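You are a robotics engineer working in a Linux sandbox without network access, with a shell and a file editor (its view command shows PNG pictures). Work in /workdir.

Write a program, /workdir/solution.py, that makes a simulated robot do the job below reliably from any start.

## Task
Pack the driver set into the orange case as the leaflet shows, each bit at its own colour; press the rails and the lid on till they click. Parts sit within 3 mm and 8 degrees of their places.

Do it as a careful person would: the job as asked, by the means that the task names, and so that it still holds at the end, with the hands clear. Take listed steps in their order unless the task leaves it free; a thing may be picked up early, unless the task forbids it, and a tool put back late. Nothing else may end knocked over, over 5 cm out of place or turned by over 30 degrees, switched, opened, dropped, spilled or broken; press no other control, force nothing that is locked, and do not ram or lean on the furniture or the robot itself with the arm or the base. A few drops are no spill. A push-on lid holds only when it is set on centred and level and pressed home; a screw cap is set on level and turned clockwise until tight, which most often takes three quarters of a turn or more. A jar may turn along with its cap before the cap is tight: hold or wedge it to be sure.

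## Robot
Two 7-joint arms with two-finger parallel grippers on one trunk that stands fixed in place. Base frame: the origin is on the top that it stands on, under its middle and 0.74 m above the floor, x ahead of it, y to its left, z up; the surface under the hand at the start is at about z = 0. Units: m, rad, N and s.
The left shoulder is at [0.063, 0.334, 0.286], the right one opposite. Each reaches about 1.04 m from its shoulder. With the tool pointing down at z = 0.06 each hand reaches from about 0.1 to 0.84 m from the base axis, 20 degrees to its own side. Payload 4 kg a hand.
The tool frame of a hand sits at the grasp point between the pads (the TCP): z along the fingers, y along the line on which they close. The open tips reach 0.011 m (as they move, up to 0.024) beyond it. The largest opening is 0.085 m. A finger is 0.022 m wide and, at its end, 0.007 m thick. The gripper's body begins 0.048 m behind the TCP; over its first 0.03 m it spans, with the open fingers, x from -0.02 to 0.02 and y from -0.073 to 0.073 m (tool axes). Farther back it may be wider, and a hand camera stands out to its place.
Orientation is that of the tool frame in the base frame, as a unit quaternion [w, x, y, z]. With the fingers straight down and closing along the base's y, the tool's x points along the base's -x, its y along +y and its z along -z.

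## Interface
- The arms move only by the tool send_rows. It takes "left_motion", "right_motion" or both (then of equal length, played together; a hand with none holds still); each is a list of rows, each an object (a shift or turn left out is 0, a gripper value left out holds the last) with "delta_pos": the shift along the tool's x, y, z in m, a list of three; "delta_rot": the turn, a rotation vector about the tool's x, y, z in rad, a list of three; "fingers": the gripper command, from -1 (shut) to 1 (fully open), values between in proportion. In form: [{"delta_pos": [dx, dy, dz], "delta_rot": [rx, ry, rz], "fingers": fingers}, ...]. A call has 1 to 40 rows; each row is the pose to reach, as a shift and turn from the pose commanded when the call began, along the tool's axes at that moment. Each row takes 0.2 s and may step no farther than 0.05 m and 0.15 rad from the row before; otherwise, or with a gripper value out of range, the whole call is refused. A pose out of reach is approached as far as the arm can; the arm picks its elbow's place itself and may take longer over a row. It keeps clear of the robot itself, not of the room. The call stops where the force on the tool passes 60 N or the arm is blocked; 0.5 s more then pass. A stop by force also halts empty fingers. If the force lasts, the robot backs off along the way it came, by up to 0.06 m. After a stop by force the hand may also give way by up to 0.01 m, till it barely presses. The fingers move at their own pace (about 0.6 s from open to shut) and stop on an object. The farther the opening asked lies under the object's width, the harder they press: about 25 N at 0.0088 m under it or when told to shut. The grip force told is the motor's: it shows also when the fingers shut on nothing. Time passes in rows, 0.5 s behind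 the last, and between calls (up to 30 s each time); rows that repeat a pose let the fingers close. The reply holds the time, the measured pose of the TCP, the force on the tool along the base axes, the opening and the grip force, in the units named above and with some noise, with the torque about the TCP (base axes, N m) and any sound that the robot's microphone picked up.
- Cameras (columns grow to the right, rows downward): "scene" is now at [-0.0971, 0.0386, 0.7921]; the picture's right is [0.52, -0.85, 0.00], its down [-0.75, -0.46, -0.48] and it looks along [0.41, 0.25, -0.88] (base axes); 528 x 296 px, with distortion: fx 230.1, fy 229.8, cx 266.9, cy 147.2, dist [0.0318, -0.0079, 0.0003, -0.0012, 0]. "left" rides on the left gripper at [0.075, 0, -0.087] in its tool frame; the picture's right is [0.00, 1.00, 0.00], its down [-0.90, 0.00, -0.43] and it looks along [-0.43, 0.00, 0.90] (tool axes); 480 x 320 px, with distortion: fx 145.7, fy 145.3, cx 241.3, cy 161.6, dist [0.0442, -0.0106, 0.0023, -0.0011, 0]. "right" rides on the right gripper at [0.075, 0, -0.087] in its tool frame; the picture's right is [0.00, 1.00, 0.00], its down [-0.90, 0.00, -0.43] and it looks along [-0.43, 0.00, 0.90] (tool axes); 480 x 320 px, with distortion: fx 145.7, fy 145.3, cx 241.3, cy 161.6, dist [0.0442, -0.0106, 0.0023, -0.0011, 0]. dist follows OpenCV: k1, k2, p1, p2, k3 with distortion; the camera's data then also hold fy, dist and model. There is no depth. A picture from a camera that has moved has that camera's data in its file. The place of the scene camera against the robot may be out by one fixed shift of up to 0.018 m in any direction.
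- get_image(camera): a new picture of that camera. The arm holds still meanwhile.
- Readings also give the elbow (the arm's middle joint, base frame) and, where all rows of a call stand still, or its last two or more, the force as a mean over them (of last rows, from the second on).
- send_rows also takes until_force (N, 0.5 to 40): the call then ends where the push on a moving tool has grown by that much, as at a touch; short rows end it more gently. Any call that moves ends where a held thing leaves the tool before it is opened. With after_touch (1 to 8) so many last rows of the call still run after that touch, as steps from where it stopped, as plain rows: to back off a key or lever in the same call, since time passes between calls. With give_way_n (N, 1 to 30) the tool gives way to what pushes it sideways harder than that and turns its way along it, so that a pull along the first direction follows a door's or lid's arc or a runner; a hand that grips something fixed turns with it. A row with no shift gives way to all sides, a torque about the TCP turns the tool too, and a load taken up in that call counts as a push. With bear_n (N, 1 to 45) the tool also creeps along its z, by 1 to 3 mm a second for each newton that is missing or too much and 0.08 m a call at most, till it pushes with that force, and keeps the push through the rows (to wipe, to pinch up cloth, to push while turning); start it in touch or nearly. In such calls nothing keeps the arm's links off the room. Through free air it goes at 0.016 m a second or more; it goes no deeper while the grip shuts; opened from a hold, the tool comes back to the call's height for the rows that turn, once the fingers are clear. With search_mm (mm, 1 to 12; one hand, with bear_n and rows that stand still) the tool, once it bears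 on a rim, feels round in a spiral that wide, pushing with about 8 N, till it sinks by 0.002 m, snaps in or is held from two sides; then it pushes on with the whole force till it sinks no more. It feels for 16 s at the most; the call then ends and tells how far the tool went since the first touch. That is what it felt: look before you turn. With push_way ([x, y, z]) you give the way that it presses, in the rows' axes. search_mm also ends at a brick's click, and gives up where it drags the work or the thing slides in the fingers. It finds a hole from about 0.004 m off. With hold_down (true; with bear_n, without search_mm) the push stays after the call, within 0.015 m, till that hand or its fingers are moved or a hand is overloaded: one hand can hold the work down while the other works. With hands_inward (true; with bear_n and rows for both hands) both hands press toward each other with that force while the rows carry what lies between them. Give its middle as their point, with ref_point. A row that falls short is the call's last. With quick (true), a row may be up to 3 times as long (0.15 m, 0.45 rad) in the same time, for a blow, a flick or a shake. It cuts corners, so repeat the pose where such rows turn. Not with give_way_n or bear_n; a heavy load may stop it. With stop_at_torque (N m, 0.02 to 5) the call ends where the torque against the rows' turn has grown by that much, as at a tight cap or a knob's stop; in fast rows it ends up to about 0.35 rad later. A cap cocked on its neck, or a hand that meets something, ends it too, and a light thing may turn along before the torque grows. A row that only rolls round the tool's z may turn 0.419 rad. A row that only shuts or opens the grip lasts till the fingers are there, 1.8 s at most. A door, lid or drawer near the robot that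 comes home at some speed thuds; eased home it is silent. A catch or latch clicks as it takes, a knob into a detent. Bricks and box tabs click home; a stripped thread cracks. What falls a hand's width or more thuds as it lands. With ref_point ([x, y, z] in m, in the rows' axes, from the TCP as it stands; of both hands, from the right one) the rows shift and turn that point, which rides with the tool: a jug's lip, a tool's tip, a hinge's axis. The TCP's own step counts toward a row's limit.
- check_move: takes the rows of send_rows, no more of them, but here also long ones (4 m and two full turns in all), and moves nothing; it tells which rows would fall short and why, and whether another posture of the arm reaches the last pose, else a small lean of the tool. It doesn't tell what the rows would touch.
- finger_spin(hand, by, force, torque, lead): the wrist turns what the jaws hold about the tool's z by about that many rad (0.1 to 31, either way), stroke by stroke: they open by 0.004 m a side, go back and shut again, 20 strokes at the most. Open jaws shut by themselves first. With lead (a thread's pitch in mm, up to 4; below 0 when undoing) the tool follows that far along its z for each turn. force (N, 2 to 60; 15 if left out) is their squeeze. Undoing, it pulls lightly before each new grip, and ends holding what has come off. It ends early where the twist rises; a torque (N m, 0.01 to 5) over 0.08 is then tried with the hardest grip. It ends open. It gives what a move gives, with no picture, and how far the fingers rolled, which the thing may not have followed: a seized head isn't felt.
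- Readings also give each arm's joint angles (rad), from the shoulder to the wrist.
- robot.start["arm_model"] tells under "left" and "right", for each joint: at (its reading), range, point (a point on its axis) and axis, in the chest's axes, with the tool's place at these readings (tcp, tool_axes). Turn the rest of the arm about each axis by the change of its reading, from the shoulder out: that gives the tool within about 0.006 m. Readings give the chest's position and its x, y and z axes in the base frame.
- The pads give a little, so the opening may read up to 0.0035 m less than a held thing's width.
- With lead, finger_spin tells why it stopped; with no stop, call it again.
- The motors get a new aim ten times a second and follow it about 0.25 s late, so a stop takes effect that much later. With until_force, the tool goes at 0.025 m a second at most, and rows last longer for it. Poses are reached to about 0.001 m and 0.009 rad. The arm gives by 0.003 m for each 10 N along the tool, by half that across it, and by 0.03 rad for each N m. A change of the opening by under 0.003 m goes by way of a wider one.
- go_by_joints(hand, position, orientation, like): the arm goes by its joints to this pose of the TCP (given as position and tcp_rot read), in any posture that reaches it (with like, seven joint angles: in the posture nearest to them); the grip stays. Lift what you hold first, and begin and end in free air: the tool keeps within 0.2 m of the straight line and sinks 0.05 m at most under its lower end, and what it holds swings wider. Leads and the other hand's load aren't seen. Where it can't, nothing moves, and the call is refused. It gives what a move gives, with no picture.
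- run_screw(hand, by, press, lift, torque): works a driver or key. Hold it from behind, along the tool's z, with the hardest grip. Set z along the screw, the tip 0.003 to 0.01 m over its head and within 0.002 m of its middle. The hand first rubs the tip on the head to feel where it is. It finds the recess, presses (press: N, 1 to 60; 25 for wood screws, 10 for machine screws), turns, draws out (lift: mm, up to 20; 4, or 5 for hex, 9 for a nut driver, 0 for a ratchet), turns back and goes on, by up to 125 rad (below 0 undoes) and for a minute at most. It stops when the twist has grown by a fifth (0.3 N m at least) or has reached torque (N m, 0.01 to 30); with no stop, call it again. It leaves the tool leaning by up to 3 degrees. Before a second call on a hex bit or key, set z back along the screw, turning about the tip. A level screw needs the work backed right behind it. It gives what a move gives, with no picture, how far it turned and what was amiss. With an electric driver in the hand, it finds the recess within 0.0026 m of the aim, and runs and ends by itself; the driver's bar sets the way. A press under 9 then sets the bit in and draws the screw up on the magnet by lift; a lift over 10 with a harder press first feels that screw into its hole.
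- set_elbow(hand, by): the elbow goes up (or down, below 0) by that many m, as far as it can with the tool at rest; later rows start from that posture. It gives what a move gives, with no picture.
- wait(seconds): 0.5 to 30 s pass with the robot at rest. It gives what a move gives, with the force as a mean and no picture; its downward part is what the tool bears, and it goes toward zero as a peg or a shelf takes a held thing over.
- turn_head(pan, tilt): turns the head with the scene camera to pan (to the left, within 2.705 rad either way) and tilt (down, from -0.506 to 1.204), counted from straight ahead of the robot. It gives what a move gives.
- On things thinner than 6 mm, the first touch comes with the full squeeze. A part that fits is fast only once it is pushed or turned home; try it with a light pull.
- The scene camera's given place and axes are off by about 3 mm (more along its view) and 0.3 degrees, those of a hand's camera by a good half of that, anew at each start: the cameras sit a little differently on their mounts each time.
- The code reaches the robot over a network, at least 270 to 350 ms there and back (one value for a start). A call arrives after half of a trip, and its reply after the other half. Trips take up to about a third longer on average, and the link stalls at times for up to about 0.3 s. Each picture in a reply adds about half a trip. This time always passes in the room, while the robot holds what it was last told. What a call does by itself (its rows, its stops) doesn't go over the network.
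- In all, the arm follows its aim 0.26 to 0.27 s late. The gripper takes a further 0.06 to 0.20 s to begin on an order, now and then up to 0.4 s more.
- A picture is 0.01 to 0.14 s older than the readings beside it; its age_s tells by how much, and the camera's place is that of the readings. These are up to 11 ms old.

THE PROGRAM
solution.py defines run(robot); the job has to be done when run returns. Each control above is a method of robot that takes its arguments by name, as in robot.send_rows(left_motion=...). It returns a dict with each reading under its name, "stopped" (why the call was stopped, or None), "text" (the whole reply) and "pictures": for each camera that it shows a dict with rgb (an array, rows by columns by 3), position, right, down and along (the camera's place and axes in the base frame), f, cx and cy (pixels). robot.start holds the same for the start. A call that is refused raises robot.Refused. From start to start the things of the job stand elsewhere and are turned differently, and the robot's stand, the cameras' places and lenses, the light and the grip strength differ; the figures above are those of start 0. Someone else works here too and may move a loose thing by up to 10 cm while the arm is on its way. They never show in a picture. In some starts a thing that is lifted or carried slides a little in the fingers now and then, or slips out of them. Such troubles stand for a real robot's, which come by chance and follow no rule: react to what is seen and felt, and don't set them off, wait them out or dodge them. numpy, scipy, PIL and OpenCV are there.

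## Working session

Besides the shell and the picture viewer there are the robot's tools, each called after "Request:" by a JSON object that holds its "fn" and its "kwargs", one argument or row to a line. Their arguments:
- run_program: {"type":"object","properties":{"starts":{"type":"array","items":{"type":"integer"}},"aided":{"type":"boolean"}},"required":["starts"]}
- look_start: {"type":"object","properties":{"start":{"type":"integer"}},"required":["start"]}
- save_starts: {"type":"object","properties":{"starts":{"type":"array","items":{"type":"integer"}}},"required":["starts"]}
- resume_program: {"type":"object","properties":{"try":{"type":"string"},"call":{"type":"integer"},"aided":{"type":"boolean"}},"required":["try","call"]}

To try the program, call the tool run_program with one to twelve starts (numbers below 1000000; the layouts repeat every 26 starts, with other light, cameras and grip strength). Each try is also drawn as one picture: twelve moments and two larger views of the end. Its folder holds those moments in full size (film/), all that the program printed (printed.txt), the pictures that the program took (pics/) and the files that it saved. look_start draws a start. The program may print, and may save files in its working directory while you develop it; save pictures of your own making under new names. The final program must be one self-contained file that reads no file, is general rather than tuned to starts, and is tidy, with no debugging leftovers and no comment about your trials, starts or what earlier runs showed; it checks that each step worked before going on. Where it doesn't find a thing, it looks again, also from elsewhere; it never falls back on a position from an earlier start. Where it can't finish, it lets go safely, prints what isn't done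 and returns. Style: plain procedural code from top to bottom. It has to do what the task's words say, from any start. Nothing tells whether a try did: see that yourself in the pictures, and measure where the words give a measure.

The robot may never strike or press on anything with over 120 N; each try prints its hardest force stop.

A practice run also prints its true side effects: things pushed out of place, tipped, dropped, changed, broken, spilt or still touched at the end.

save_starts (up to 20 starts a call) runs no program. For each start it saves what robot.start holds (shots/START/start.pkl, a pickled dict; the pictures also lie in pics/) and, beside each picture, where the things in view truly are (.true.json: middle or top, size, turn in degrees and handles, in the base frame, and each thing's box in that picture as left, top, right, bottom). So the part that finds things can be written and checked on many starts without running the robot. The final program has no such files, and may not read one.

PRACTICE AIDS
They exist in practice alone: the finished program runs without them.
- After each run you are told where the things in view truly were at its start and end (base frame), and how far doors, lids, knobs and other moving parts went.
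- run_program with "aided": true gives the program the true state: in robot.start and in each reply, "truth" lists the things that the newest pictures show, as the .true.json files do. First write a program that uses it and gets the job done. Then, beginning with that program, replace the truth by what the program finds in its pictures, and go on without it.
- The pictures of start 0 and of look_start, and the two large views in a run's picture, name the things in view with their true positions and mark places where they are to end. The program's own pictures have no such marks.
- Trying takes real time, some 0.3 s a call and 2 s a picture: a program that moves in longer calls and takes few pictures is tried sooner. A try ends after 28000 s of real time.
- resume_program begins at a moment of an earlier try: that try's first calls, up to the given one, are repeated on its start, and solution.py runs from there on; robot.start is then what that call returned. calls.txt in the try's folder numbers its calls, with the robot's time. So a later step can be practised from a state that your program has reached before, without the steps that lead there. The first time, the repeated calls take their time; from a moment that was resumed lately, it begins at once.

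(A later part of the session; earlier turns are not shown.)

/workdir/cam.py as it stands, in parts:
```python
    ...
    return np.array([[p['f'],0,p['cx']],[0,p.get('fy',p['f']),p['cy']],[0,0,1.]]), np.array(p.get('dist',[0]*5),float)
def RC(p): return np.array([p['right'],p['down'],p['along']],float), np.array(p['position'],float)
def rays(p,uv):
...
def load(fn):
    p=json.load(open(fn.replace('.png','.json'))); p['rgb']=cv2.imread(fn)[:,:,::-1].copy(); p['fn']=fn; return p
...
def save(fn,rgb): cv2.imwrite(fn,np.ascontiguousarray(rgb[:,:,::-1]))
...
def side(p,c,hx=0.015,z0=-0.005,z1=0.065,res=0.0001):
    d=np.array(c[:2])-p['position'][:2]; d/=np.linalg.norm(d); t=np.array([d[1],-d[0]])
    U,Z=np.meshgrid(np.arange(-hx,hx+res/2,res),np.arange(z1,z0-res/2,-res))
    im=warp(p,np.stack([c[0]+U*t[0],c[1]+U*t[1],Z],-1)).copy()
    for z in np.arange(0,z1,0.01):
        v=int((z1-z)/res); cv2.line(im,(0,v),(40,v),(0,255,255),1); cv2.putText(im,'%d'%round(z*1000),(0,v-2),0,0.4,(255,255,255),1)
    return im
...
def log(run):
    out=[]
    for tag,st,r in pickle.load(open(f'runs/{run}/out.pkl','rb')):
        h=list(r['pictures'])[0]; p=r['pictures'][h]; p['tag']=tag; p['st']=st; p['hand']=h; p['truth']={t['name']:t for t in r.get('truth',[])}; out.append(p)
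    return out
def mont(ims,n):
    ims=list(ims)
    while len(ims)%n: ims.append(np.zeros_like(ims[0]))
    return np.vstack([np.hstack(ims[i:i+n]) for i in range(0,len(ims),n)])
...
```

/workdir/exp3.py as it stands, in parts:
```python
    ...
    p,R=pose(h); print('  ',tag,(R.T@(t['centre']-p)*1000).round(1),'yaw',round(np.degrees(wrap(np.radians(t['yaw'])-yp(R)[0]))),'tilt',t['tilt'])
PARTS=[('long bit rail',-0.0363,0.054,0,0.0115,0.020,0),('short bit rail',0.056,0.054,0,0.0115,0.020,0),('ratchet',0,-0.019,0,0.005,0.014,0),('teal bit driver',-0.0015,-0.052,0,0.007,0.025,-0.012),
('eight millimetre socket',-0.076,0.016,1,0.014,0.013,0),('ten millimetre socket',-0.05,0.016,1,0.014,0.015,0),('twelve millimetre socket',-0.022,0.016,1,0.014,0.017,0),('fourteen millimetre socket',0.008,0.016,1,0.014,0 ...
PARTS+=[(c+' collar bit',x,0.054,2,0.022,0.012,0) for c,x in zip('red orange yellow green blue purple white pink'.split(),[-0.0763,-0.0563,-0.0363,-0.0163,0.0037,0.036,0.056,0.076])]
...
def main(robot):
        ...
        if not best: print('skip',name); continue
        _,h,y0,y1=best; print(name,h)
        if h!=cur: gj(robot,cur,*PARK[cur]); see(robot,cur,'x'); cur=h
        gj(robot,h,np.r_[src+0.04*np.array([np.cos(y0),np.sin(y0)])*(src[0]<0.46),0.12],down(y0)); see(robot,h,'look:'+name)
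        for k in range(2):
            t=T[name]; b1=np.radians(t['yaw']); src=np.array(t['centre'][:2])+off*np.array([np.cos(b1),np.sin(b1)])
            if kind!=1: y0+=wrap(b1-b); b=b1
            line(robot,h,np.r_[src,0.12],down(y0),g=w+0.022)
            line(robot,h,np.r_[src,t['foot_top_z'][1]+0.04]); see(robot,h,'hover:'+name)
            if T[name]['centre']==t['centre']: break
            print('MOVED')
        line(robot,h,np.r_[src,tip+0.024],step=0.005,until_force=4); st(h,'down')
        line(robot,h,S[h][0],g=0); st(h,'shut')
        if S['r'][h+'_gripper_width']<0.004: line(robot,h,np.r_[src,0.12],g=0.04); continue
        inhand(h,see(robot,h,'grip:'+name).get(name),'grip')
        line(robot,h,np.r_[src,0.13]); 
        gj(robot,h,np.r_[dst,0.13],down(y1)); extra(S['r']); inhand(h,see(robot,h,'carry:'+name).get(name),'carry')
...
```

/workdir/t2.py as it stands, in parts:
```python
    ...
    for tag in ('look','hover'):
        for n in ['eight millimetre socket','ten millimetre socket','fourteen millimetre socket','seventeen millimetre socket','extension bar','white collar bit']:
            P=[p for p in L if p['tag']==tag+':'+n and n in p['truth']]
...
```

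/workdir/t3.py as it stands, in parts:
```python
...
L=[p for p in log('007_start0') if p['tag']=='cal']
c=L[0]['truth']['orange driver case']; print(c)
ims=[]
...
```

View /workdir/tmp/a.png

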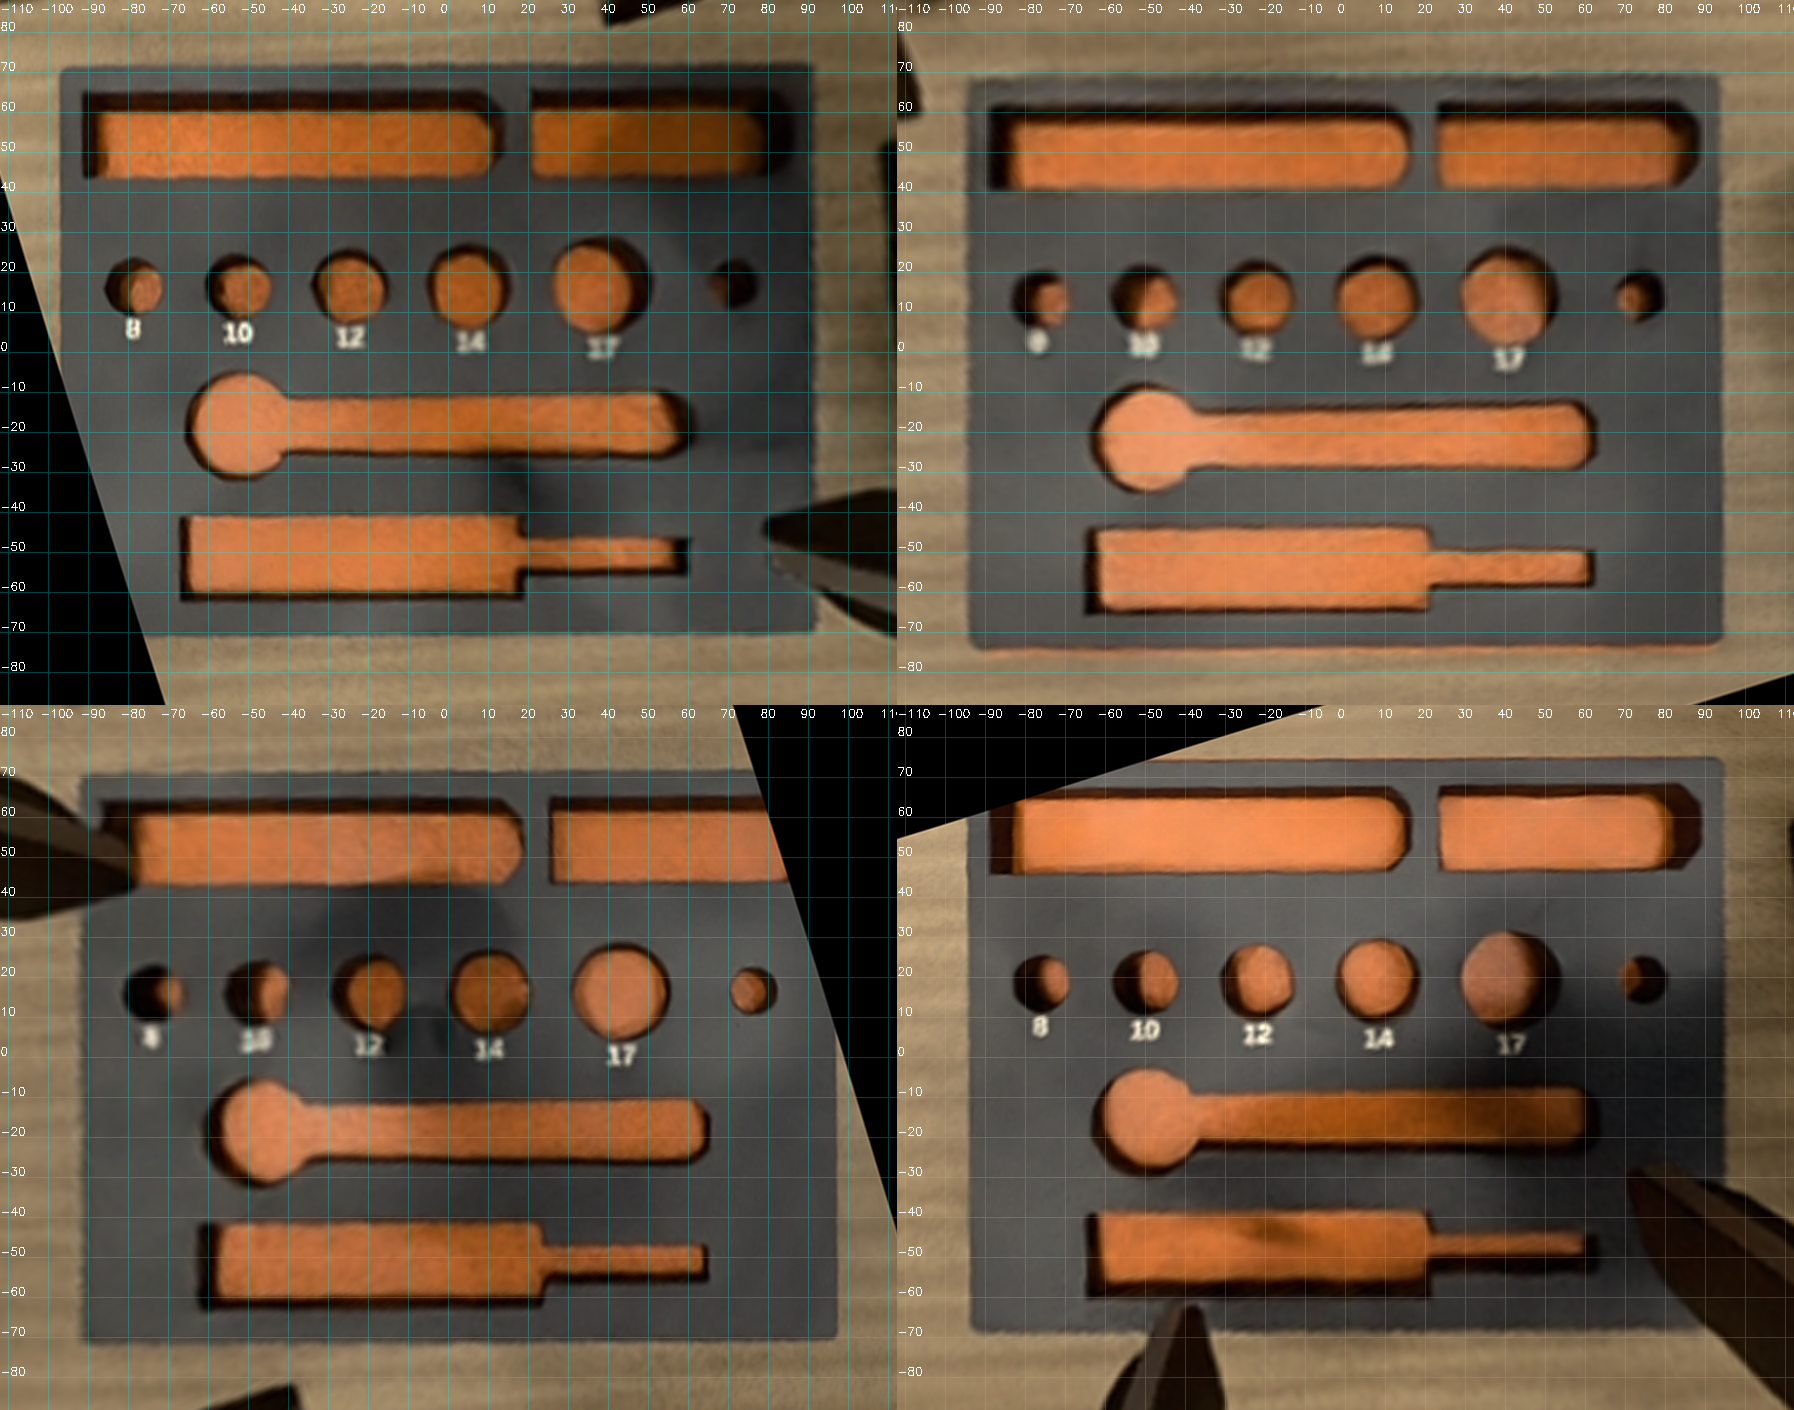

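```bash
cd /workdir && cat > src/s1_shapes.py <<'E'
"""Pack the driver set into the orange case and press the lid on."""
import itertools

import cv2
import numpy as np
from scipy.optimize import least_squares
from scipy.spatial.transform import Rotation

# ---------------------------------------------------------------- the things
# A pose is (x, y, z of the foot, yaw). Shapes are given in mm, all else in m.

WOOD, FOAM, BLACK = (160, 135, 100), (78, 77, 73), (35, 33, 32)
ORANGE, SHADE, STEEL = (205, 115, 58), (30, 14, 6), (160, 158, 150)
BIT_COLOURS = {
    "red": (170, 35, 30), "orange": (200, 105, 20), "yellow": (195, 170, 25),
    "green": (35, 125, 45), "blue": (30, 75, 165), "purple": (105, 50, 145),
    "white": (190, 187, 175), "pink": (205, 115, 145),
}
# socket: (width across the flats of its hole, outer diameter)
SOCKETS = {"socket 8": (8, 13), "socket 10": (10, 15), "socket 12": (12, 17.5),
           "socket 14": (14, 20), "socket 17": (17, 23)}
# rail: (length, its colours from the square end to the round one)
RAILS = {"long rail": (104, ("red", "orange", "yellow", "green", "blue")),
         "short rail": (64, ("purple", "white", "pink"))}
# In the leaflet's order: part -> (what takes it, x, y, z of its foot there, depth of the pocket)
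PLACES = {
    "long rail": ("case", -36.5, 54, 10, 10), "short rail": ("case", 56, 54, 10, 10),
    "ratchet": ("case", 0, -19, 14, 6), "driver": ("case", -1.5, -52, 14, 6),
    "socket 8": ("case", -76, 16, 10, 10), "socket 10": ("case", -50, 16, 10, 10),
    "socket 12": ("case", -22, 16, 10, 10), "socket 14": ("case", 8, 16, 10, 10),
    "socket 17": ("case", 41, 16, 10, 10), "extension": ("case", 74, 16, 10, 10),
    "red": ("long rail", -40, 0, 10, 12), "orange": ("long rail", -20, 0, 10, 12),
    "yellow": ("long rail", 0, 0, 10, 12), "green": ("long rail", 20, 0, 10, 12),
    "blue": ("long rail", 40, 0, 10, 12), "purple": ("short rail", -20, 0, 10, 12),
    "white": ("short rail", 0, 0, 10, 12), "pink": ("short rail", 20, 0, 10, 12),
    "lid": ("case", 0, 0, 10, 10),
}


def oblong(x0, x1, width, y=0):
    return np.array([(x0, y - width / 2), (x1, y - width / 2), (x1, y + width / 2), (x0, y + width / 2)])


def disc(x, diameter, y=0, sides=24):
    turn = np.arange(sides) * 2 * np.pi / sides
    return np.c_[x + diameter / 2 * np.cos(turn), y + diameter / 2 * np.sin(turn)]


def tongue(x0, x1, width, y=0):
    """An oblong whose end at x1 is bevelled."""
    return np.r_[oblong(x0, x1 - 0.25 * width, width, y), oblong(x0, x1, 0.45 * width, y)]


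def prism(outline, *levels):
    return np.vstack([np.c_[outline, np.full(len(outline), z)] for z in levels]) / 1000


def rod(x0, x1, diameter, z, sides=16):
    return prism(disc(0, diameter, z, sides), x0, x1)[:, [2, 0, 1]]


def build_shapes():
    """Each thing as convex solids in painting order: (colour, corners[, a rim it is seen through])."""
    pockets = [(tongue(-89, 16.5, 21.5, 54), 10), (tongue(23.5, 89, 21.5, 54), 10), (disc(74, 12.5, 16), 10),
               (disc(-50, 27, -19), 14), (np.r_[oblong(-45, -40, 13.5, -19), tongue(50, 63.5, 17, -19)], 14),
               (oblong(-65, 21, 21.5, -52), 14), (oblong(0, 62, 9.5, -52), 14)]
    pockets += [(disc(PLACES[name][1], outer + 1.5, 16), 10) for name, (_, outer) in SOCKETS.items()]
    shapes = {"case": [((150, 70, 20), prism(oblong(-98, 98, 150), 0, 10)),
                       (ORANGE, prism(oblong(-98, 98, 150), 10)),
                       (BLACK, prism(oblong(-94.5, 94.5, 143), 10, 20)),
                       (FOAM, prism(oblong(-94.5, 94.5, 143), 20))]}
    shapes["case"] += [(SHADE, prism(outline, 20)) for outline, _ in pockets]
    shapes["case"] += [(ORANGE, prism(outline, floor), prism(outline, 20)) for outline, floor in pockets]
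    for name, (length, colours) in RAILS.items():
        shapes[name] = [(BLACK, prism(tongue(-length / 2, length / 2, 20), 0, 22))]
        for colour in colours:
            shapes[name] += [(BIT_COLOURS[colour], prism(disc(PLACES[colour][1], 16.5), 22)),
                             (BLACK, prism(disc(PLACES[colour][1], 9), 22))]
    shapes["ratchet"] = [(STEEL, prism(oblong(-45, -9, 11), 3, 10)), ((190, 50, 35), rod(-9, 62.5, 14, 7)),
                         (STEEL, prism(disc(-50, 25), 13)), (BLACK, prism(disc(-50, 12), 13, 15))]
    shapes["driver"] = [(STEEL, rod(20, 62, 8, 11)), ((25, 105, 105), rod(-62, 20, 25, 11, 6))]
    for name, (flats, outer) in SOCKETS.items():
        shapes[name] = [((125, 105, 78), prism(disc(0, outer), 0, 27)), (STEEL, prism(disc(0, outer), 27)),
                        ((50, 46, 40), prism(disc(0, 1.06 * flats), 27))]
    shapes["extension"] = [(STEEL, prism(disc(0, 13), 30)), (STEEL, prism(disc(0, 7.5), 30, 54))]
    for name, colour in BIT_COLOURS.items():
        shapes[name] = [(FOAM, prism(disc(0, 7), 0, 11)), (colour, prism(disc(0, 12), 11, 31)),
                        (FOAM, prism(disc(0, 6), 31, 50))]
    shapes["lid"] = [((105, 95, 72), prism(oblong(-98, 98, 150), 0, 68)), (BLACK, prism(oblong(-36, 36, 14), 68, 91))]
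    return shapes


SHAPES = build_shapes()
E
cat > src/s2_vision.py <<'E'

# ---------------------------------------------------------------- geometry


def wrap(angle):
    return (angle + np.pi) % (2 * np.pi) - np.pi


def about_z(yaw):
    c, s = np.cos(yaw), np.sin(yaw)
    return np.array([[c, -s, 0], [s, c, 0], [0, 0, 1]])


def to_world(pose, points):
    return np.asarray(points) @ about_z(pose[3]).T + pose[:3]


def to_local(pose, points):
    return (np.asarray(points) - pose[:3]) @ about_z(pose[3])


def raster(low, high, level, cell):
    """Points of a level plane between two corners; columns run along x and rows along y."""
    x, y = np.meshgrid(np.arange(low[0], high[0], cell), np.arange(low[1], high[1], cell))
    return np.dstack([x, y, np.full_like(x, level)])


# ---------------------------------------------------------------- pictures


def features(rgb):
    """Lightness, red against green and yellow against blue; each is zero on lit wood."""
    red, green, blue = np.moveaxis(np.float32(rgb) / np.float32(WOOD), -1, 0)
    root = np.sqrt((red + 2 * green + blue) / 4 + 0.1)
    return np.stack([root - np.float32(1.1 ** 0.5), (red - green) / root, ((red + green) / 2 - blue) / root], -1)


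def make_view(picture, camera, mount):
    """A picture balanced on the bench's wood, with its camera put right by the mount's error."""
    rgb = np.float32(picture["rgb"]) + 2
    red, blue = np.log(rgb[..., 0] / rgb[..., 1]), np.log(rgb[..., 2] / rgb[..., 1])
    warm = (rgb[..., 1] > 60) & (rgb[..., 0] < 250) & (red - blue > 0.15) & (red < 0.4)
    counts, reds, blues = np.histogram2d(red[warm], blue[warm], 50, [[-0.1, 0.4], [-0.6, 0]])
    i, j = np.unravel_index(cv2.GaussianBlur(counts, (0, 0), 2).argmax(), counts.shape)
    wood = warm & (abs(red - reds[i] - 0.005) < 0.04) & (abs(blue - blues[j] - 0.006) < 0.08)
    if wood.any():
        rgb *= np.float32(WOOD) / np.median(rgb[wood], 0)
    view = {"camera": camera, "rgb": rgb, "eye": np.array(picture["position"], float),
            "axes": np.array([picture["right"], picture["down"], picture["along"]], float),
            "focal": np.array([picture["f"], picture.get("fy", picture["f"])]),
            "centre": np.array([picture["cx"], picture["cy"]]), "dist": picture.get("dist", np.zeros(5))}
    return remount(view, mount)


def remount(view, mount):
    """The view with its camera shifted (mount[:3]) and turned (mount[3:]) along its own axes."""
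    turn = Rotation.from_rotvec(mount[3:]).as_matrix()
    return {**view, "eye": view["eye"] + mount[:3] @ view["axes"], "axes": turn.T @ view["axes"]}


def project(view, points):
    """Pixels of points, and whether the picture shows them clear of the hand's own fingers."""
    ahead = (points - view["eye"]) @ view["axes"].T
    depth = np.maximum(ahead[..., 2], 1e-3)
    x, y = np.clip(ahead[..., 0] / depth, -1.8, 1.8), np.clip(ahead[..., 1] / depth, -1.3, 1.3)
    k1, k2, p1, p2, k3 = view["dist"]
    r = x * x + y * y
    gain = 1 + r * (k1 + r * (k2 + r * k3))
    pixels = np.stack([x * gain + 2 * p1 * x * y + p2 * (r + 2 * x * x),
                       y * gain + p1 * (r + 2 * y * y) + 2 * p2 * x * y], -1) * view["focal"] + view["centre"]
    rows, columns = view["rgb"].shape[:2]
    shown = ((pixels > 1) & (pixels < (columns - 2, rows - 2))).all(-1)
    if view["camera"] != "scene":
        shown &= y < 0.06 + 0.5 * np.maximum(abs(x) - 0.6, 0)
    return np.float32(pixels), shown


def sample(view, points):
    pixels, shown = project(view, points)
    return np.maximum(cv2.remap(view["rgb"], pixels, None, cv2.INTER_CUBIC), 0), shown


def cast(points, eye, level):
    """Where points appear on a level plane when seen from the eye."""
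    return (eye + (points - eye) * ((level - eye[2]) / (points[:, 2] - eye[2]))[:, None])[:, :2]


def paint(solids, eye, plane, ground=WOOD):
    """How solids look from the eye, drawn on a raster of their own frame."""
    cell = plane[0, 1, 0] - plane[0, 0, 0]
    canvas = np.full((3 * plane.shape[0], 3 * plane.shape[1], 3), ground, np.uint8)
    for colour, *corners in solids:
        hulls = [cv2.convexHull(np.float32((cast(c, eye, plane[0, 0, 2]) - plane[0, 0, :2]) * 3 / cell + 1))
                 for c in corners]
        hull = hulls[0] if len(hulls) == 1 else cv2.intersectConvexConvex(*hulls)[1]
        if hull is not None:
            cv2.fillPoly(canvas, [np.int32(np.round(hull))], colour)
    return cv2.resize(np.float32(canvas), plane.shape[1::-1], interpolation=cv2.INTER_AREA)


def match_edges(view, solids, pose, reach, ground=WOOD):
    """Slide the painted thing's edges across the picture's, up to `reach` pixels to each side.

    Gives for each edge point its place and normal, the ray along which it was found and how alike it looked.
    """
    eye = to_local(pose, view["eye"])
    corners = np.vstack([solid[1] for solid in solids])
    level = corners[:, 2].mean()
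    cell = np.linalg.norm(eye - (0, 0, level)) / view["focal"][0] / 3
    outline = cast(corners, eye, level)
    half, slide = 6, int(3 * reach)
    plane = raster(outline.min(0) - 12 * cell, outline.max(0) + 12 * cell, level, cell)
    drawing = paint(solids, eye, plane, ground)
    rows, columns = np.nonzero(cv2.Canny(np.uint8(drawing), 30, 60))
    rows, columns = rows[::1 + len(rows) // 900], columns[::1 + len(rows) // 900]
    sharp = cv2.GaussianBlur(drawing, (0, 0), 1.2)
    gx, gy = (cv2.Sobel(sharp, -1, *order)[rows, columns] for order in ((1, 0), (0, 1)))
    angle = np.arctan2(2 * (gx * gy).sum(1), (gx * gx - gy * gy).sum(1)) / 2
    normals = np.c_[np.cos(angle), np.sin(angle), 0 * angle]
    points = plane[rows, columns]
    lines = points[:, None] + normals[:, None] * cell * np.arange(-half - slide, half + slide + 1)[:, None]
    cells = np.float32((lines[:, slide:-slide, :2] - plane[0, 0, :2]) / cell)
    expected = np.diff(features(cv2.remap(cv2.GaussianBlur(drawing, (0, 0), 1.8), cells, None, cv2.INTER_LINEAR)), axis=1)
    colours, shown = sample(view, to_world(pose, lines))
    seen = np.lib.stride_tricks.sliding_window_view(np.diff(features(colours), axis=1), 2 * half, axis=1)
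    power = (expected ** 2).sum((1, 2))[:, None] + 1e-9
    alike = np.einsum("nkc,nsck->ns", expected, seen) / np.sqrt(power * ((seen ** 2).sum((2, 3)) + 0.1 * power))
    shifts = np.arange(-slide, slide + 1)
    best = (alike * (1 - 0.3 * (shifts / slide) ** 2))[:, 1:-1].argmax(1) + 1
    before, peak, after = (alike[np.arange(len(best)), best + k] for k in (-1, 0, 1))
    shift = shifts[best] + np.clip((after - before) / np.maximum(4 * peak - 2 * before - 2 * after, 1e-6), -1, 1)
    rays = (to_world(pose, points + normals * cell * shift[:, None]) - view["eye"]) @ view["axes"].T
    keep = shown.all(1)
    return {"points": points[keep], "normals": normals[keep], "rays": rays[keep], "pixel": 3 * cell,
            "weights": np.clip(2 * peak[keep] - 0.8, 0, 1), "alike": alike[keep, slide], "share": keep.mean()}


def edge_errors(view, edges, pose):
    """Weighted distances, in pixels, of matched edges from where the pose puts them."""
    eye = to_local(pose, view["eye"])
    rays = edges["rays"] @ view["axes"] @ about_z(pose[3])
    found = eye + rays * ((edges["points"][:, 2] - eye[2]) / rays[:, 2])[:, None]
    return edges["weights"] * ((found - edges["points"]) * edges["normals"]).sum(1) / edges["pixel"]


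def fit(views, solids, pose, free=(0, 1, 3), ground=WOOD, reaches=(4, 2, 1)):
    """Refine the free entries of a pose on the views; also tell how well the thing matches there (up to 1)."""
    pose = np.array(pose, float)
    steps = np.diag([0.001, 0.001, 0.001, 0.02])[list(free)]
    for reach in reaches:
        matches = [match_edges(view, solids, pose, reach, ground) for view in views]

        def errors(change):
            return np.concatenate([edge_errors(view, edges, pose + change @ steps)
                                   for view, edges in zip(views, matches)] + [0.1 * change])

        pose = pose + least_squares(errors, np.zeros(len(free)), loss="soft_l1", f_scale=0.3, ftol=1e-4).x @ steps
    alike = np.concatenate([edges["alike"] for edges in matches])
    return pose, alike.mean() if max(edges["share"] for edges in matches) > 0.5 else 0.0


def fit_mount(views, solids, pose):
    """The error of a hand camera's mount that makes its views of one thing agree."""
    steps = np.array([0.001, 0.001, 0.0005, 0.02] + [0.002] * 3 + [0.005] * 3)
    values = np.r_[pose, np.zeros(6)]
    prior = np.array([0, 0, 1, 0, 1, 1, 1, 1, 1, 1])
    for reach in (5, 2, 1):
        matches = [match_edges(remount(view, values[4:]), solids, values[:4], reach) for view in views]

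        def errors(scaled):
            trial = scaled * steps
            return np.concatenate([edge_errors(remount(view, trial[4:]), edges, trial[:4])
                                   for view, edges in zip(views, matches)] + [0.3 * prior * scaled])

        values = least_squares(errors, values / steps, loss="soft_l1", f_scale=0.3).x * steps
    return values[4:], values[:4]
E
cat > dev.py <<'E'
import sys,glob,pickle,time,re
import cam
from cam import save,mont
for f in sorted(glob.glob('/workdir/src/s*.py')): exec(compile(open(f).read(),f,'exec'))
np.set_printoptions(precision=2,suppress=True,linewidth=200)
NM={'orange driver case':'case','eight millimetre socket':'socket 8','ten millimetre socket':'socket 10','twelve millimetre socket':'socket 12','fourteen millimetre socket':'socket 14','seventeen millimetre socket':'socket 17','extension bar':'extension','teal bit driver':'driver','long bit rail':'long rail','short bit rail':'short rail','clear case lid':'lid','long beech block':'block'}
def nm(n): return NM.get(n,n.replace(' collar bit',''))
def tp(t): return np.array([*t['centre'][:2],t['foot_top_z'][0],np.radians(t['yaw'])])
def vlog(run):
    out=[]
    for p in cam.log(run):
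        v=make_view(p,p['hand'],np.zeros(6)); t=p['tag'].split(':'); v['tag']=t[0]; v['name']=nm(t[-1]); v['truth']={nm(k):t for k,t in p['truth'].items()}; v['st']=p['st']; out.append(v)
    return out
def u8(a): return np.clip(a,0,255).astype(np.uint8)
def pair(v,solids,pose,hx,hy,level,cell,ground=WOOD):
    pl=raster((-hx,-hy),(hx,hy),level,cell); a=u8(sample(v,to_world(pose,pl))[0]); b=u8(paint(solids,to_local(pose,v['eye']),pl,ground))
    e=cv2.Canny(b,30,60)>0; c=a.copy(); c[e]=c[e]//2+np.uint8([0,127,127]); return c[::-1]
E
cat > t4.py <<'E'
from dev import *
for run in ('007_start0','007_start4','007_start9'):
    V=[v for v in vlog(run) if v['tag']=='cal']; p=tp(V[0]['truth']['case'])
    t=time.time(); m,q=fit_mount(V,SHAPES['case'],p); print(run,m*1000,(q-p)*1000,time.time()-t)
    for v in V:
        t=time.time(); a,s=fit([remount(v,m)],SHAPES['case'],q+[.002,-.001,0,.02]); print((a-q)*1000,s,time.time()-t)
E
python3 t4.py
```

```text
007_start0 [-1.03  1.87  0.84 -1.74  1.22 -4.04] [-0.4   0.03 -0.03 10.  ] 0.36246347427368164
[ 0.01  0.15  0.   -0.21] 0.77474576 0.07634305953979492
[0.08 0.09 0.   0.2 ] 0.7603482 0.05142974853515625
[ 0.03 -0.17  0.    0.26] 0.7501822 0.0682227611541748
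[-0.09 -0.02  0.    0.04] 0.7232654 0.08815145492553711
007_start4 [ 0.24  1.61  1.66  0.61  2.21 -1.53] [ 0.26 -0.65 -0.04  5.25] 0.32127881050109863
[-0.04  0.04  0.   -0.78] 0.68016547 0.07336568832397461
[-0.01 -0.04  0.    0.66] 0.6781668 0.053457021713256836
[-0.07  0.25  0.    0.07] 0.685545 0.06994485855102539
[ 0.03 -0.01  0.    0.02] 0.6759982 0.08881759643554688
007_start9 [ 0.68  1.24 -0.15 -4.36 -1.22  5.37] [-0.08 -0.58  0.02 -9.59] 0.3112344741821289
[-0.01 -0.1   0.   -1.08] 0.76329166 0.07151079177856445
[-0.06  0.03  0.    0.55] 0.7626487 0.051184892654418945
[0.03 0.06 0.   0.61] 0.7665489 0.07013773918151855
[ 0.01 -0.02  0.   -0.28] 0.7570017 0.08260011672973633
```

```bash
cd /workdir && cat > t5.py <<'E'
from dev import *
ims=[];ims2=[]
for run in ('009_start1','009_start6','009_start13','009_start18','009_start15'):
    V=vlog(run); M={}
    for h in ('left','right'):
        C=[v for v in V if v['camera']==h and v['tag'] in('after','survey') and 'case' in v['truth'] and np.linalg.norm(v['eye'][:2]-v['truth']['case']['centre'][:2])<0.2][:6]
        C=[v for v in C if v['truth']['case']['centre']==C[0]['truth']['case']['centre']]
        M[h]=fit_mount(C,SHAPES['case'],tp(C[0]['truth']['case']))[0] if C else np.zeros(6)
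    for v in V:
        n=v['name']
        if v['tag'] in('look','hover') and n in v['truth']:
            v=remount(v,M[v['camera']]); p=tp(v['truth'][n]); big=n in('ratchet','driver') or n in RAILS
            q,s=fit([v],SHAPES[n],p,(0,1,3) if big else (0,1))
            if run in('009_start1',): print(v['tag'],n,to_local(p,q[:3])[:2]*1000,round(np.degrees(q[3]-p[3]),1),round(s,2))
            if v['tag']=='look':
                if big: ims.append((n,pair(v,SHAPES[n],q,0.072,0.02,0.012,0.00016)))
                elif n in('socket 8','socket 14','extension','white','red','yellow'): ims2.append((n,pair(v,SHAPES[n],q,0.014,0.014,0.03,0.00016)))
a=mont([i for n in ('long rail','short rail','ratchet','driver') for i in [i for m,i in ims if m==n][:2]],2); b=mont([i for n,i in sorted(ims2,key=lambda x:x[0])][:20],10)
save('tmp/a.png',np.vstack([a,cv2.resize(b,(a.shape[1],b.shape[0]))]))
E
python3 t5.py
```

```text
hover short rail [-3.45 -0.56] -0.3 0.0
look ratchet [-3.14 -0.92] -0.4 0.63
hover ratchet [-2.35 -0.24] 0.4 0.5
look driver [ 3.34 -1.89] -1.5 0.56
hover driver [ 4.25 -2.7 ] -1.4 0.0
look socket 8 [-0.14  3.81] 0.0 0.68
hover socket 8 [-0.05  3.11] 0.0 0.0
look socket 10 [-1.35  1.6 ] 0.0 0.7
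hover socket 10 [-0.64  1.52] 0.0 0.0
look socket 12 [ 2.96 -2.21] 0.0 0.71
hover socket 12 [ 1.67 -1.89] 0.0 0.42
look socket 14 [ 1.33 -2.87] 0.0 0.8
hover socket 14 [ 0.6  -2.97] 0.0 0.0
look socket 17 [0.93 4.05] 0.0 0.69
hover socket 17 [ 2.4  -0.59] 0.0 0.0
look extension [-2.74  2.61] 0.0 0.74
hover extension [-3.42  1.9 ] 0.0 0.31
look purple [-1.99 -0.63] 0.0 0.41
hover purple [-1.26 -0.84] 0.0 0.55
look white [-1.72 -0.26] 0.0 0.59
hover white [-0.97 -0.27] 0.0 0.68
look pink [-2.37 -0.5 ] 0.0 0.49
hover pink [-1.63 -0.28] 0.0 0.53
```

View /workdir/tmp/a.png

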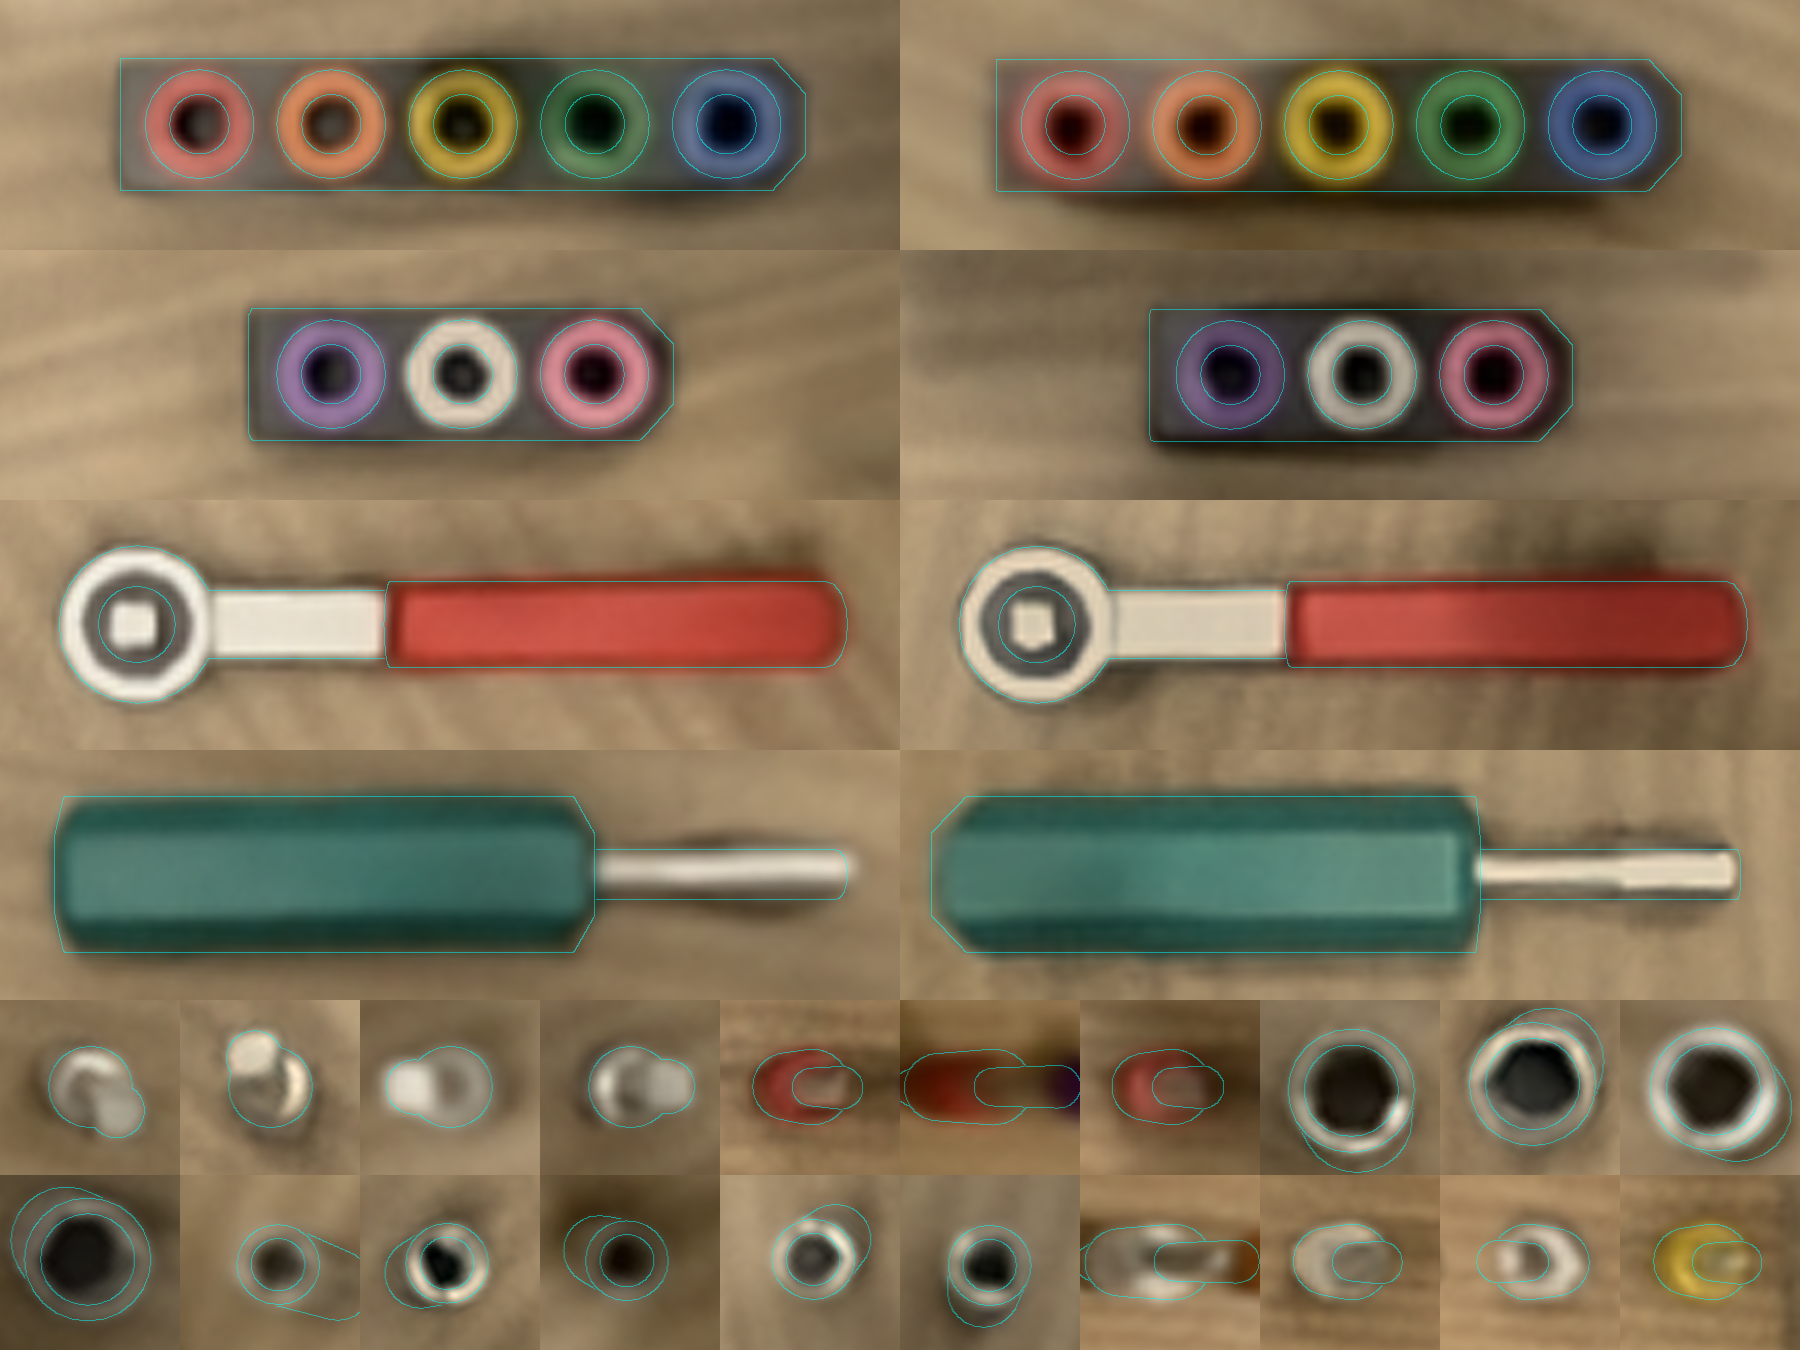

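```bash
cd /workdir && cat > t6.py <<'E'
from dev import *
ims=[]
for run in ('007_start0','007_start4','007_start9'):
    V=vlog(run); v=[v for v in V if v['tag']=='scene'][0]
    print(v['eye'],{str(t) for w in V for k,t in w['truth'].items() if k in('leaflet','lid','block')})
    pl=raster((-0.1,-1.1),(1.0,1.1),0,0.004); a,s=sample(v,pl); a=u8(a*s[...,None]).transpose(1,0,2)[::-1,::-1]
    f=features(v['rgb']); 
    ims+=[u8(v['rgb']),u8(np.repeat((128+f[...,2]*300)[...,None],3,2)),cv2.resize(a,(528,296))]
save('tmp/a.png',mont(ims,3))
E
python3 t6.py
```

```text
[-0.08  0.01  0.8 ] {"{'name': 'long beech block', 'centre': [0.445, -0.036, 0.009], 'size': [0.216, 0.044, 0.018], 'yaw': -84.0, 'tilt': 0, 'foot_top_z': [0.0, 0.018]}", "{'name': 'leaflet', 'centre': [0.619, 0.235, 0.133], 'size': [0.42, 0.193, 0.265], 'yaw': -87.0, 'tilt': 0, 'foot_top_z': [0.0, 0.265]}", "{'name': 'clear case lid', 'centre': [0.41, 0.495, 0.046], 'size': [0.196, 0.15, 0.091], 'yaw': -90.0, 'tilt': 0, 'foot_top_z': [0.0, 0.091]}", "{'name': 'leaflet', 'centre': [0.609, -0.534, 0.133], 'size': [0.42, 0.193, 0.265], 'yaw': -90.0, 'tilt': 0, 'foot_top_z': [0.0, 0.265]}"}
[-0.08  0.01  0.8 ] {"{'name': 'leaflet', 'centre': [0.564, 0.0, 0.133], 'size': [0.42, 0.193, 0.265], 'yaw': -90.0, 'tilt': 0, 'foot_top_z': [0.0, 0.265]}", "{'name': 'clear case lid', 'centre': [0.363, 0.22, 0.046], 'size': [0.196, 0.15, 0.091], 'yaw': -87.0, 'tilt': 0, 'foot_top_z': [0.0, 0.091]}", "{'name': 'long beech block', 'centre': [0.406, -0.237, 0.009], 'size': [0.216, 0.044, 0.018], 'yaw': -96.0, 'tilt': 0, 'foot_top_z': [0.0, 0.018]}", "{'name': 'leaflet', 'centre': [0.559, -0.784, 0.133], 'size': [0.42, 0.193, 0.265], 'yaw': -90.0, 'tilt': 0, 'foot_top_z': [0.0, 0.265]}"}
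[-0.08  0.01  0.8 ] {"{'name': 'clear case lid', 'centre': [0.406, 0.607, 0.046], 'size': [0.196, 0.15, 0.091], 'yaw': -84.0, 'tilt': 0, 'foot_top_z': [0.0, 0.091]}", "{'name': 'long beech block', 'centre': [0.368, 0.058, 0.009], 'size': [0.216, 0.044, 0.018], 'yaw': -93.0, 'tilt': 0, 'foot_top_z': [0.0, 0.018]}", "{'name': 'leaflet', 'centre': [0.614, 0.388, 0.133], 'size': [0.42, 0.193, 0.265], 'yaw': -89.0, 'tilt': 0, 'foot_top_z': [0.0, 0.265]}", "{'name': 'leaflet', 'centre': [0.609, -0.434, 0.133], 'size': [0.42, 0.193, 0.265], 'yaw': -90.0, 'tilt': 0, 'foot_top_z': [0.0, 0.265]}"}
```

View /workdir/tmp/a.png

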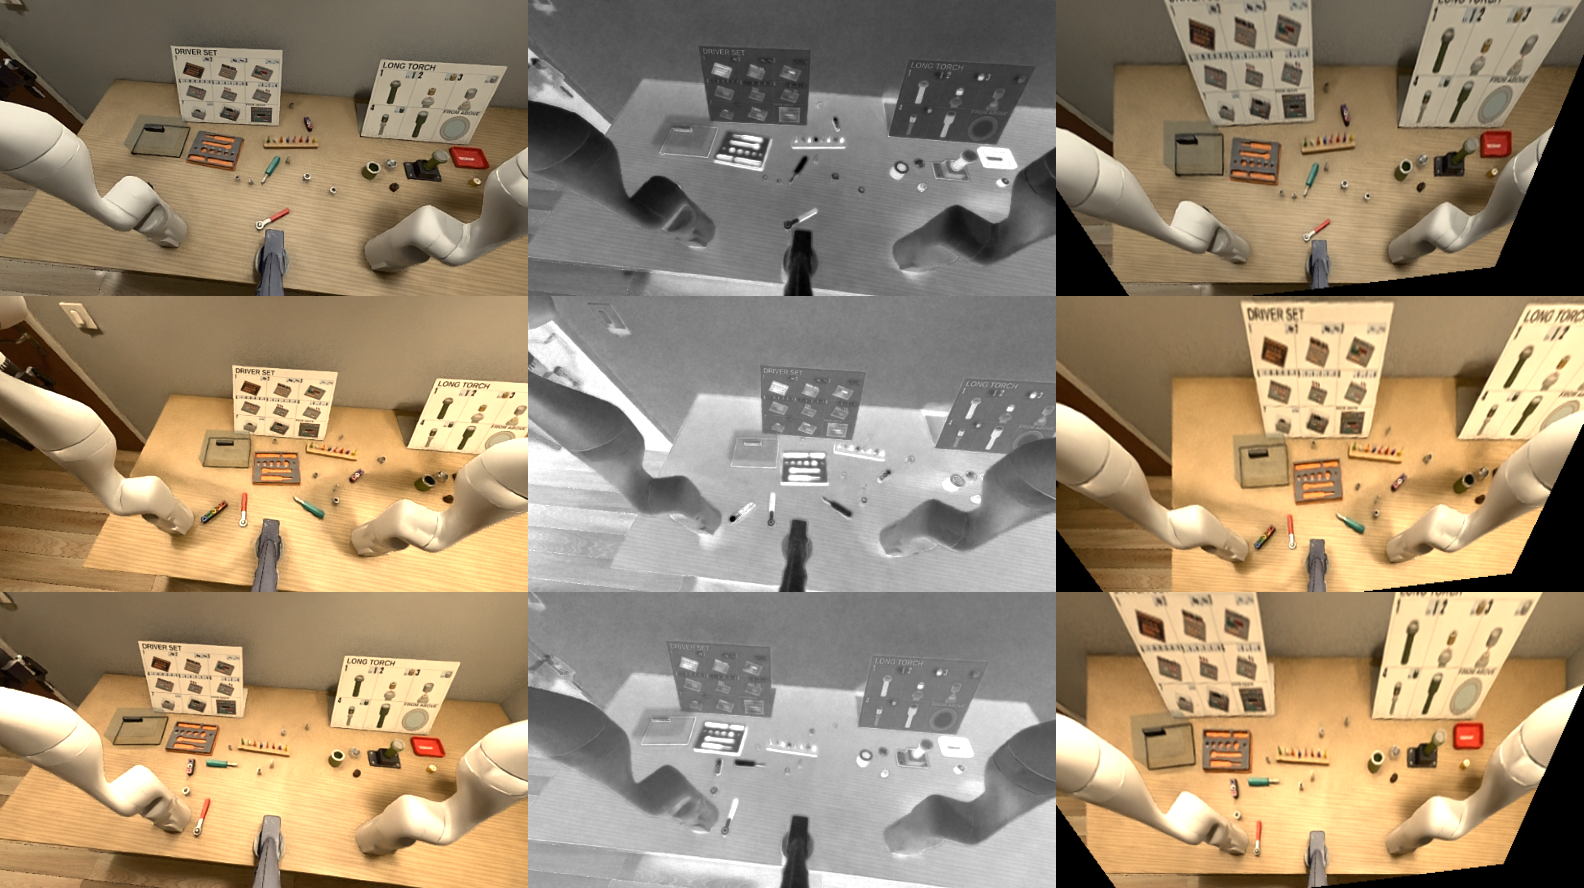

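```bash
cd /workdir && python3 - <<'E'
import pickle,numpy as np
np.set_printoptions(precision=3,suppress=True)
S=[pickle.load(open(f'shots/{s}/start.pkl','rb')) for s in range(26)]
for h in('left','right'):
    P=np.array([s[h+'_position'] for s in S]); print(P.min(0),P.max(0))
print(S[0].keys()); print(S[0]['arm_model']['left'])
E
ls runs/006_start2/pics | grep png | tr '\n' ' '; grep -h -B1 -A3 "heard" runs/009_start17/printed.txt | head -20
cat > t7.py <<'E'
from dev import *
import json
fs=sorted(glob.glob('runs/006_start2/pics/*left.png')); P=[cam.load(f) for f in fs]
P=sorted(P,key=lambda p:np.hypot(p['position'][0]-0.42,p['position'][1]-0.42))[:2]
save('tmp/a.png',mont([cv2.resize(p['rgb'][:220],None,fx=2,fy=2,interpolation=cv2.INTER_CUBIC) for p in P],2)); print([p['position'] for p in P])
E
python3 t7.py
```

```text
[0.38  0.035 0.24 ] [0.542 0.622 0.351]
[ 0.37  -0.466  0.253] [0.525 0.071 0.351]
dict_keys(['stopped', 'text', 'clock', 'left_position', 'left_tcp_rot', 'left_ft_force', 'left_torque', 'left_gripper_width', 'left_grip_force', 'left_joint angles', 'left_elbow', 'right_position', 'right_tcp_rot', 'right_ft_force', 'right_torque', 'right_gripper_width', 'right_grip_force', 'right_joint angles', 'right_elbow', 'chest position', 'chest axes', 'head pan, tilt', 'pictures', 'arm_model'])
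{'at': [0.63041, 0.39392, 1.0746, 1.42576, -0.34488, 1.52297, -2.71486], 'range': [[-3.05433, 3.05433], [-2.19911, 2.19911], [-3.05433, 3.05433], [0.03491, 2.53073], [-3.05433, 3.05433], [-2.04204, 2.04204], [-3.05433, 3.05433]], 'point': [[0.06, 0.33, -0.1283], [0.0632, 0.3343, 0.0], [0.1321, 0.2919, 0.1943], [0.1998, 0.2388, 0.3864], [0.3917, 0.3195, 0.3744], [0.488, 0.3632, 0.3694], [0.4882, 0.363, 0.2019]], 'axis': [[0.0, 0.0, -1.0], [0.5895, 0.8077, 0.0], [0.31, -0.2263, 0.9234], [-0.3753, 0.8633, 0.3375], [0.9092, 0.4137, -0.0473], [-0.4142, 0.9102, -0.0002], [0.0005, 0.0, -1.0]], 'slides': [False, False, False, False, False, False, False], 'tcp': [0.4883, 0.363, 0.0599], 'tool_axes': [[-1.0, -0.0003, -0.0005], [-0.0003, 1.0, 0.0], [0.0005, 0.0, -1.0]]}
000_left.png 000_right.png 000_scene.png 004_left.png 007_left.png 009_left.png 012_left.png 014_left.png 016_left.png 019_left.png 021_left.png 023_left.png 026_left.png 028_left.png 030_left.png 033_left.png 035_left.png 037_left.png 040_left.png 042_left.png 044_left.png 047_right.png 049_right.png    over [-0.1 -0.  24.8] yaw 0 tilt 0
    > heard: snap
    > stopped in row 10 (right hand): the force on the tool changed by as much as was asked; the commanded pose now lies on the row's line, as far along as the tool got
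   touch depth 9.6 74.4 [0.3984, 0.1833, 0.0459] [-0.9, 2.3, -1.1] 0.0201 24.8
   bear 10 depth 9.6 76.7 [0.3985, 0.1833, 0.0459] [-4.1, -0.2, 9.1] 0.0201 24.8
--
   over [-0.3  0.3 24.2] yaw 0 tilt 1
    > heard: snap
    > stopped in row 11 (right hand): the force on the tool changed by as much as was asked; the commanded pose now lies on the row's line, as far along as the tool got
   touch depth 10.2 107.9 [0.4071, 0.0911, 0.0453] [0.7, 0.0, -2.3] 0.02 25.1
   bear 10 depth 10.2 110.2 [0.4071, 0.0911, 0.0453] [-3.5, -3.4, 10.1] 0.02 24.8
--
    > the left tool went since the first touch: [0.0, 0.0012, 0.0002]
    > heard: pop
    > stopped in row 3 (left hand): it sank and bears again, or is held from two sides; the commanded pose is now the measured one
   search depth 11.9 471.1 [0.4053, 0.1153, 0.0581] [0.2, 0.2, 1.1] 0.012 25.1
   open 472.9 [0.4053, 0.1154, 0.058] [0.3, -0.3, -0.8] 0.0196 0.1
--
   over [ 0.2 -0.2 12.9] yaw 179 tilt 0
    > heard: snap
[[0.3886, 0.4509, 0.2498], [0.3163, 0.4475, 0.2789]]
```

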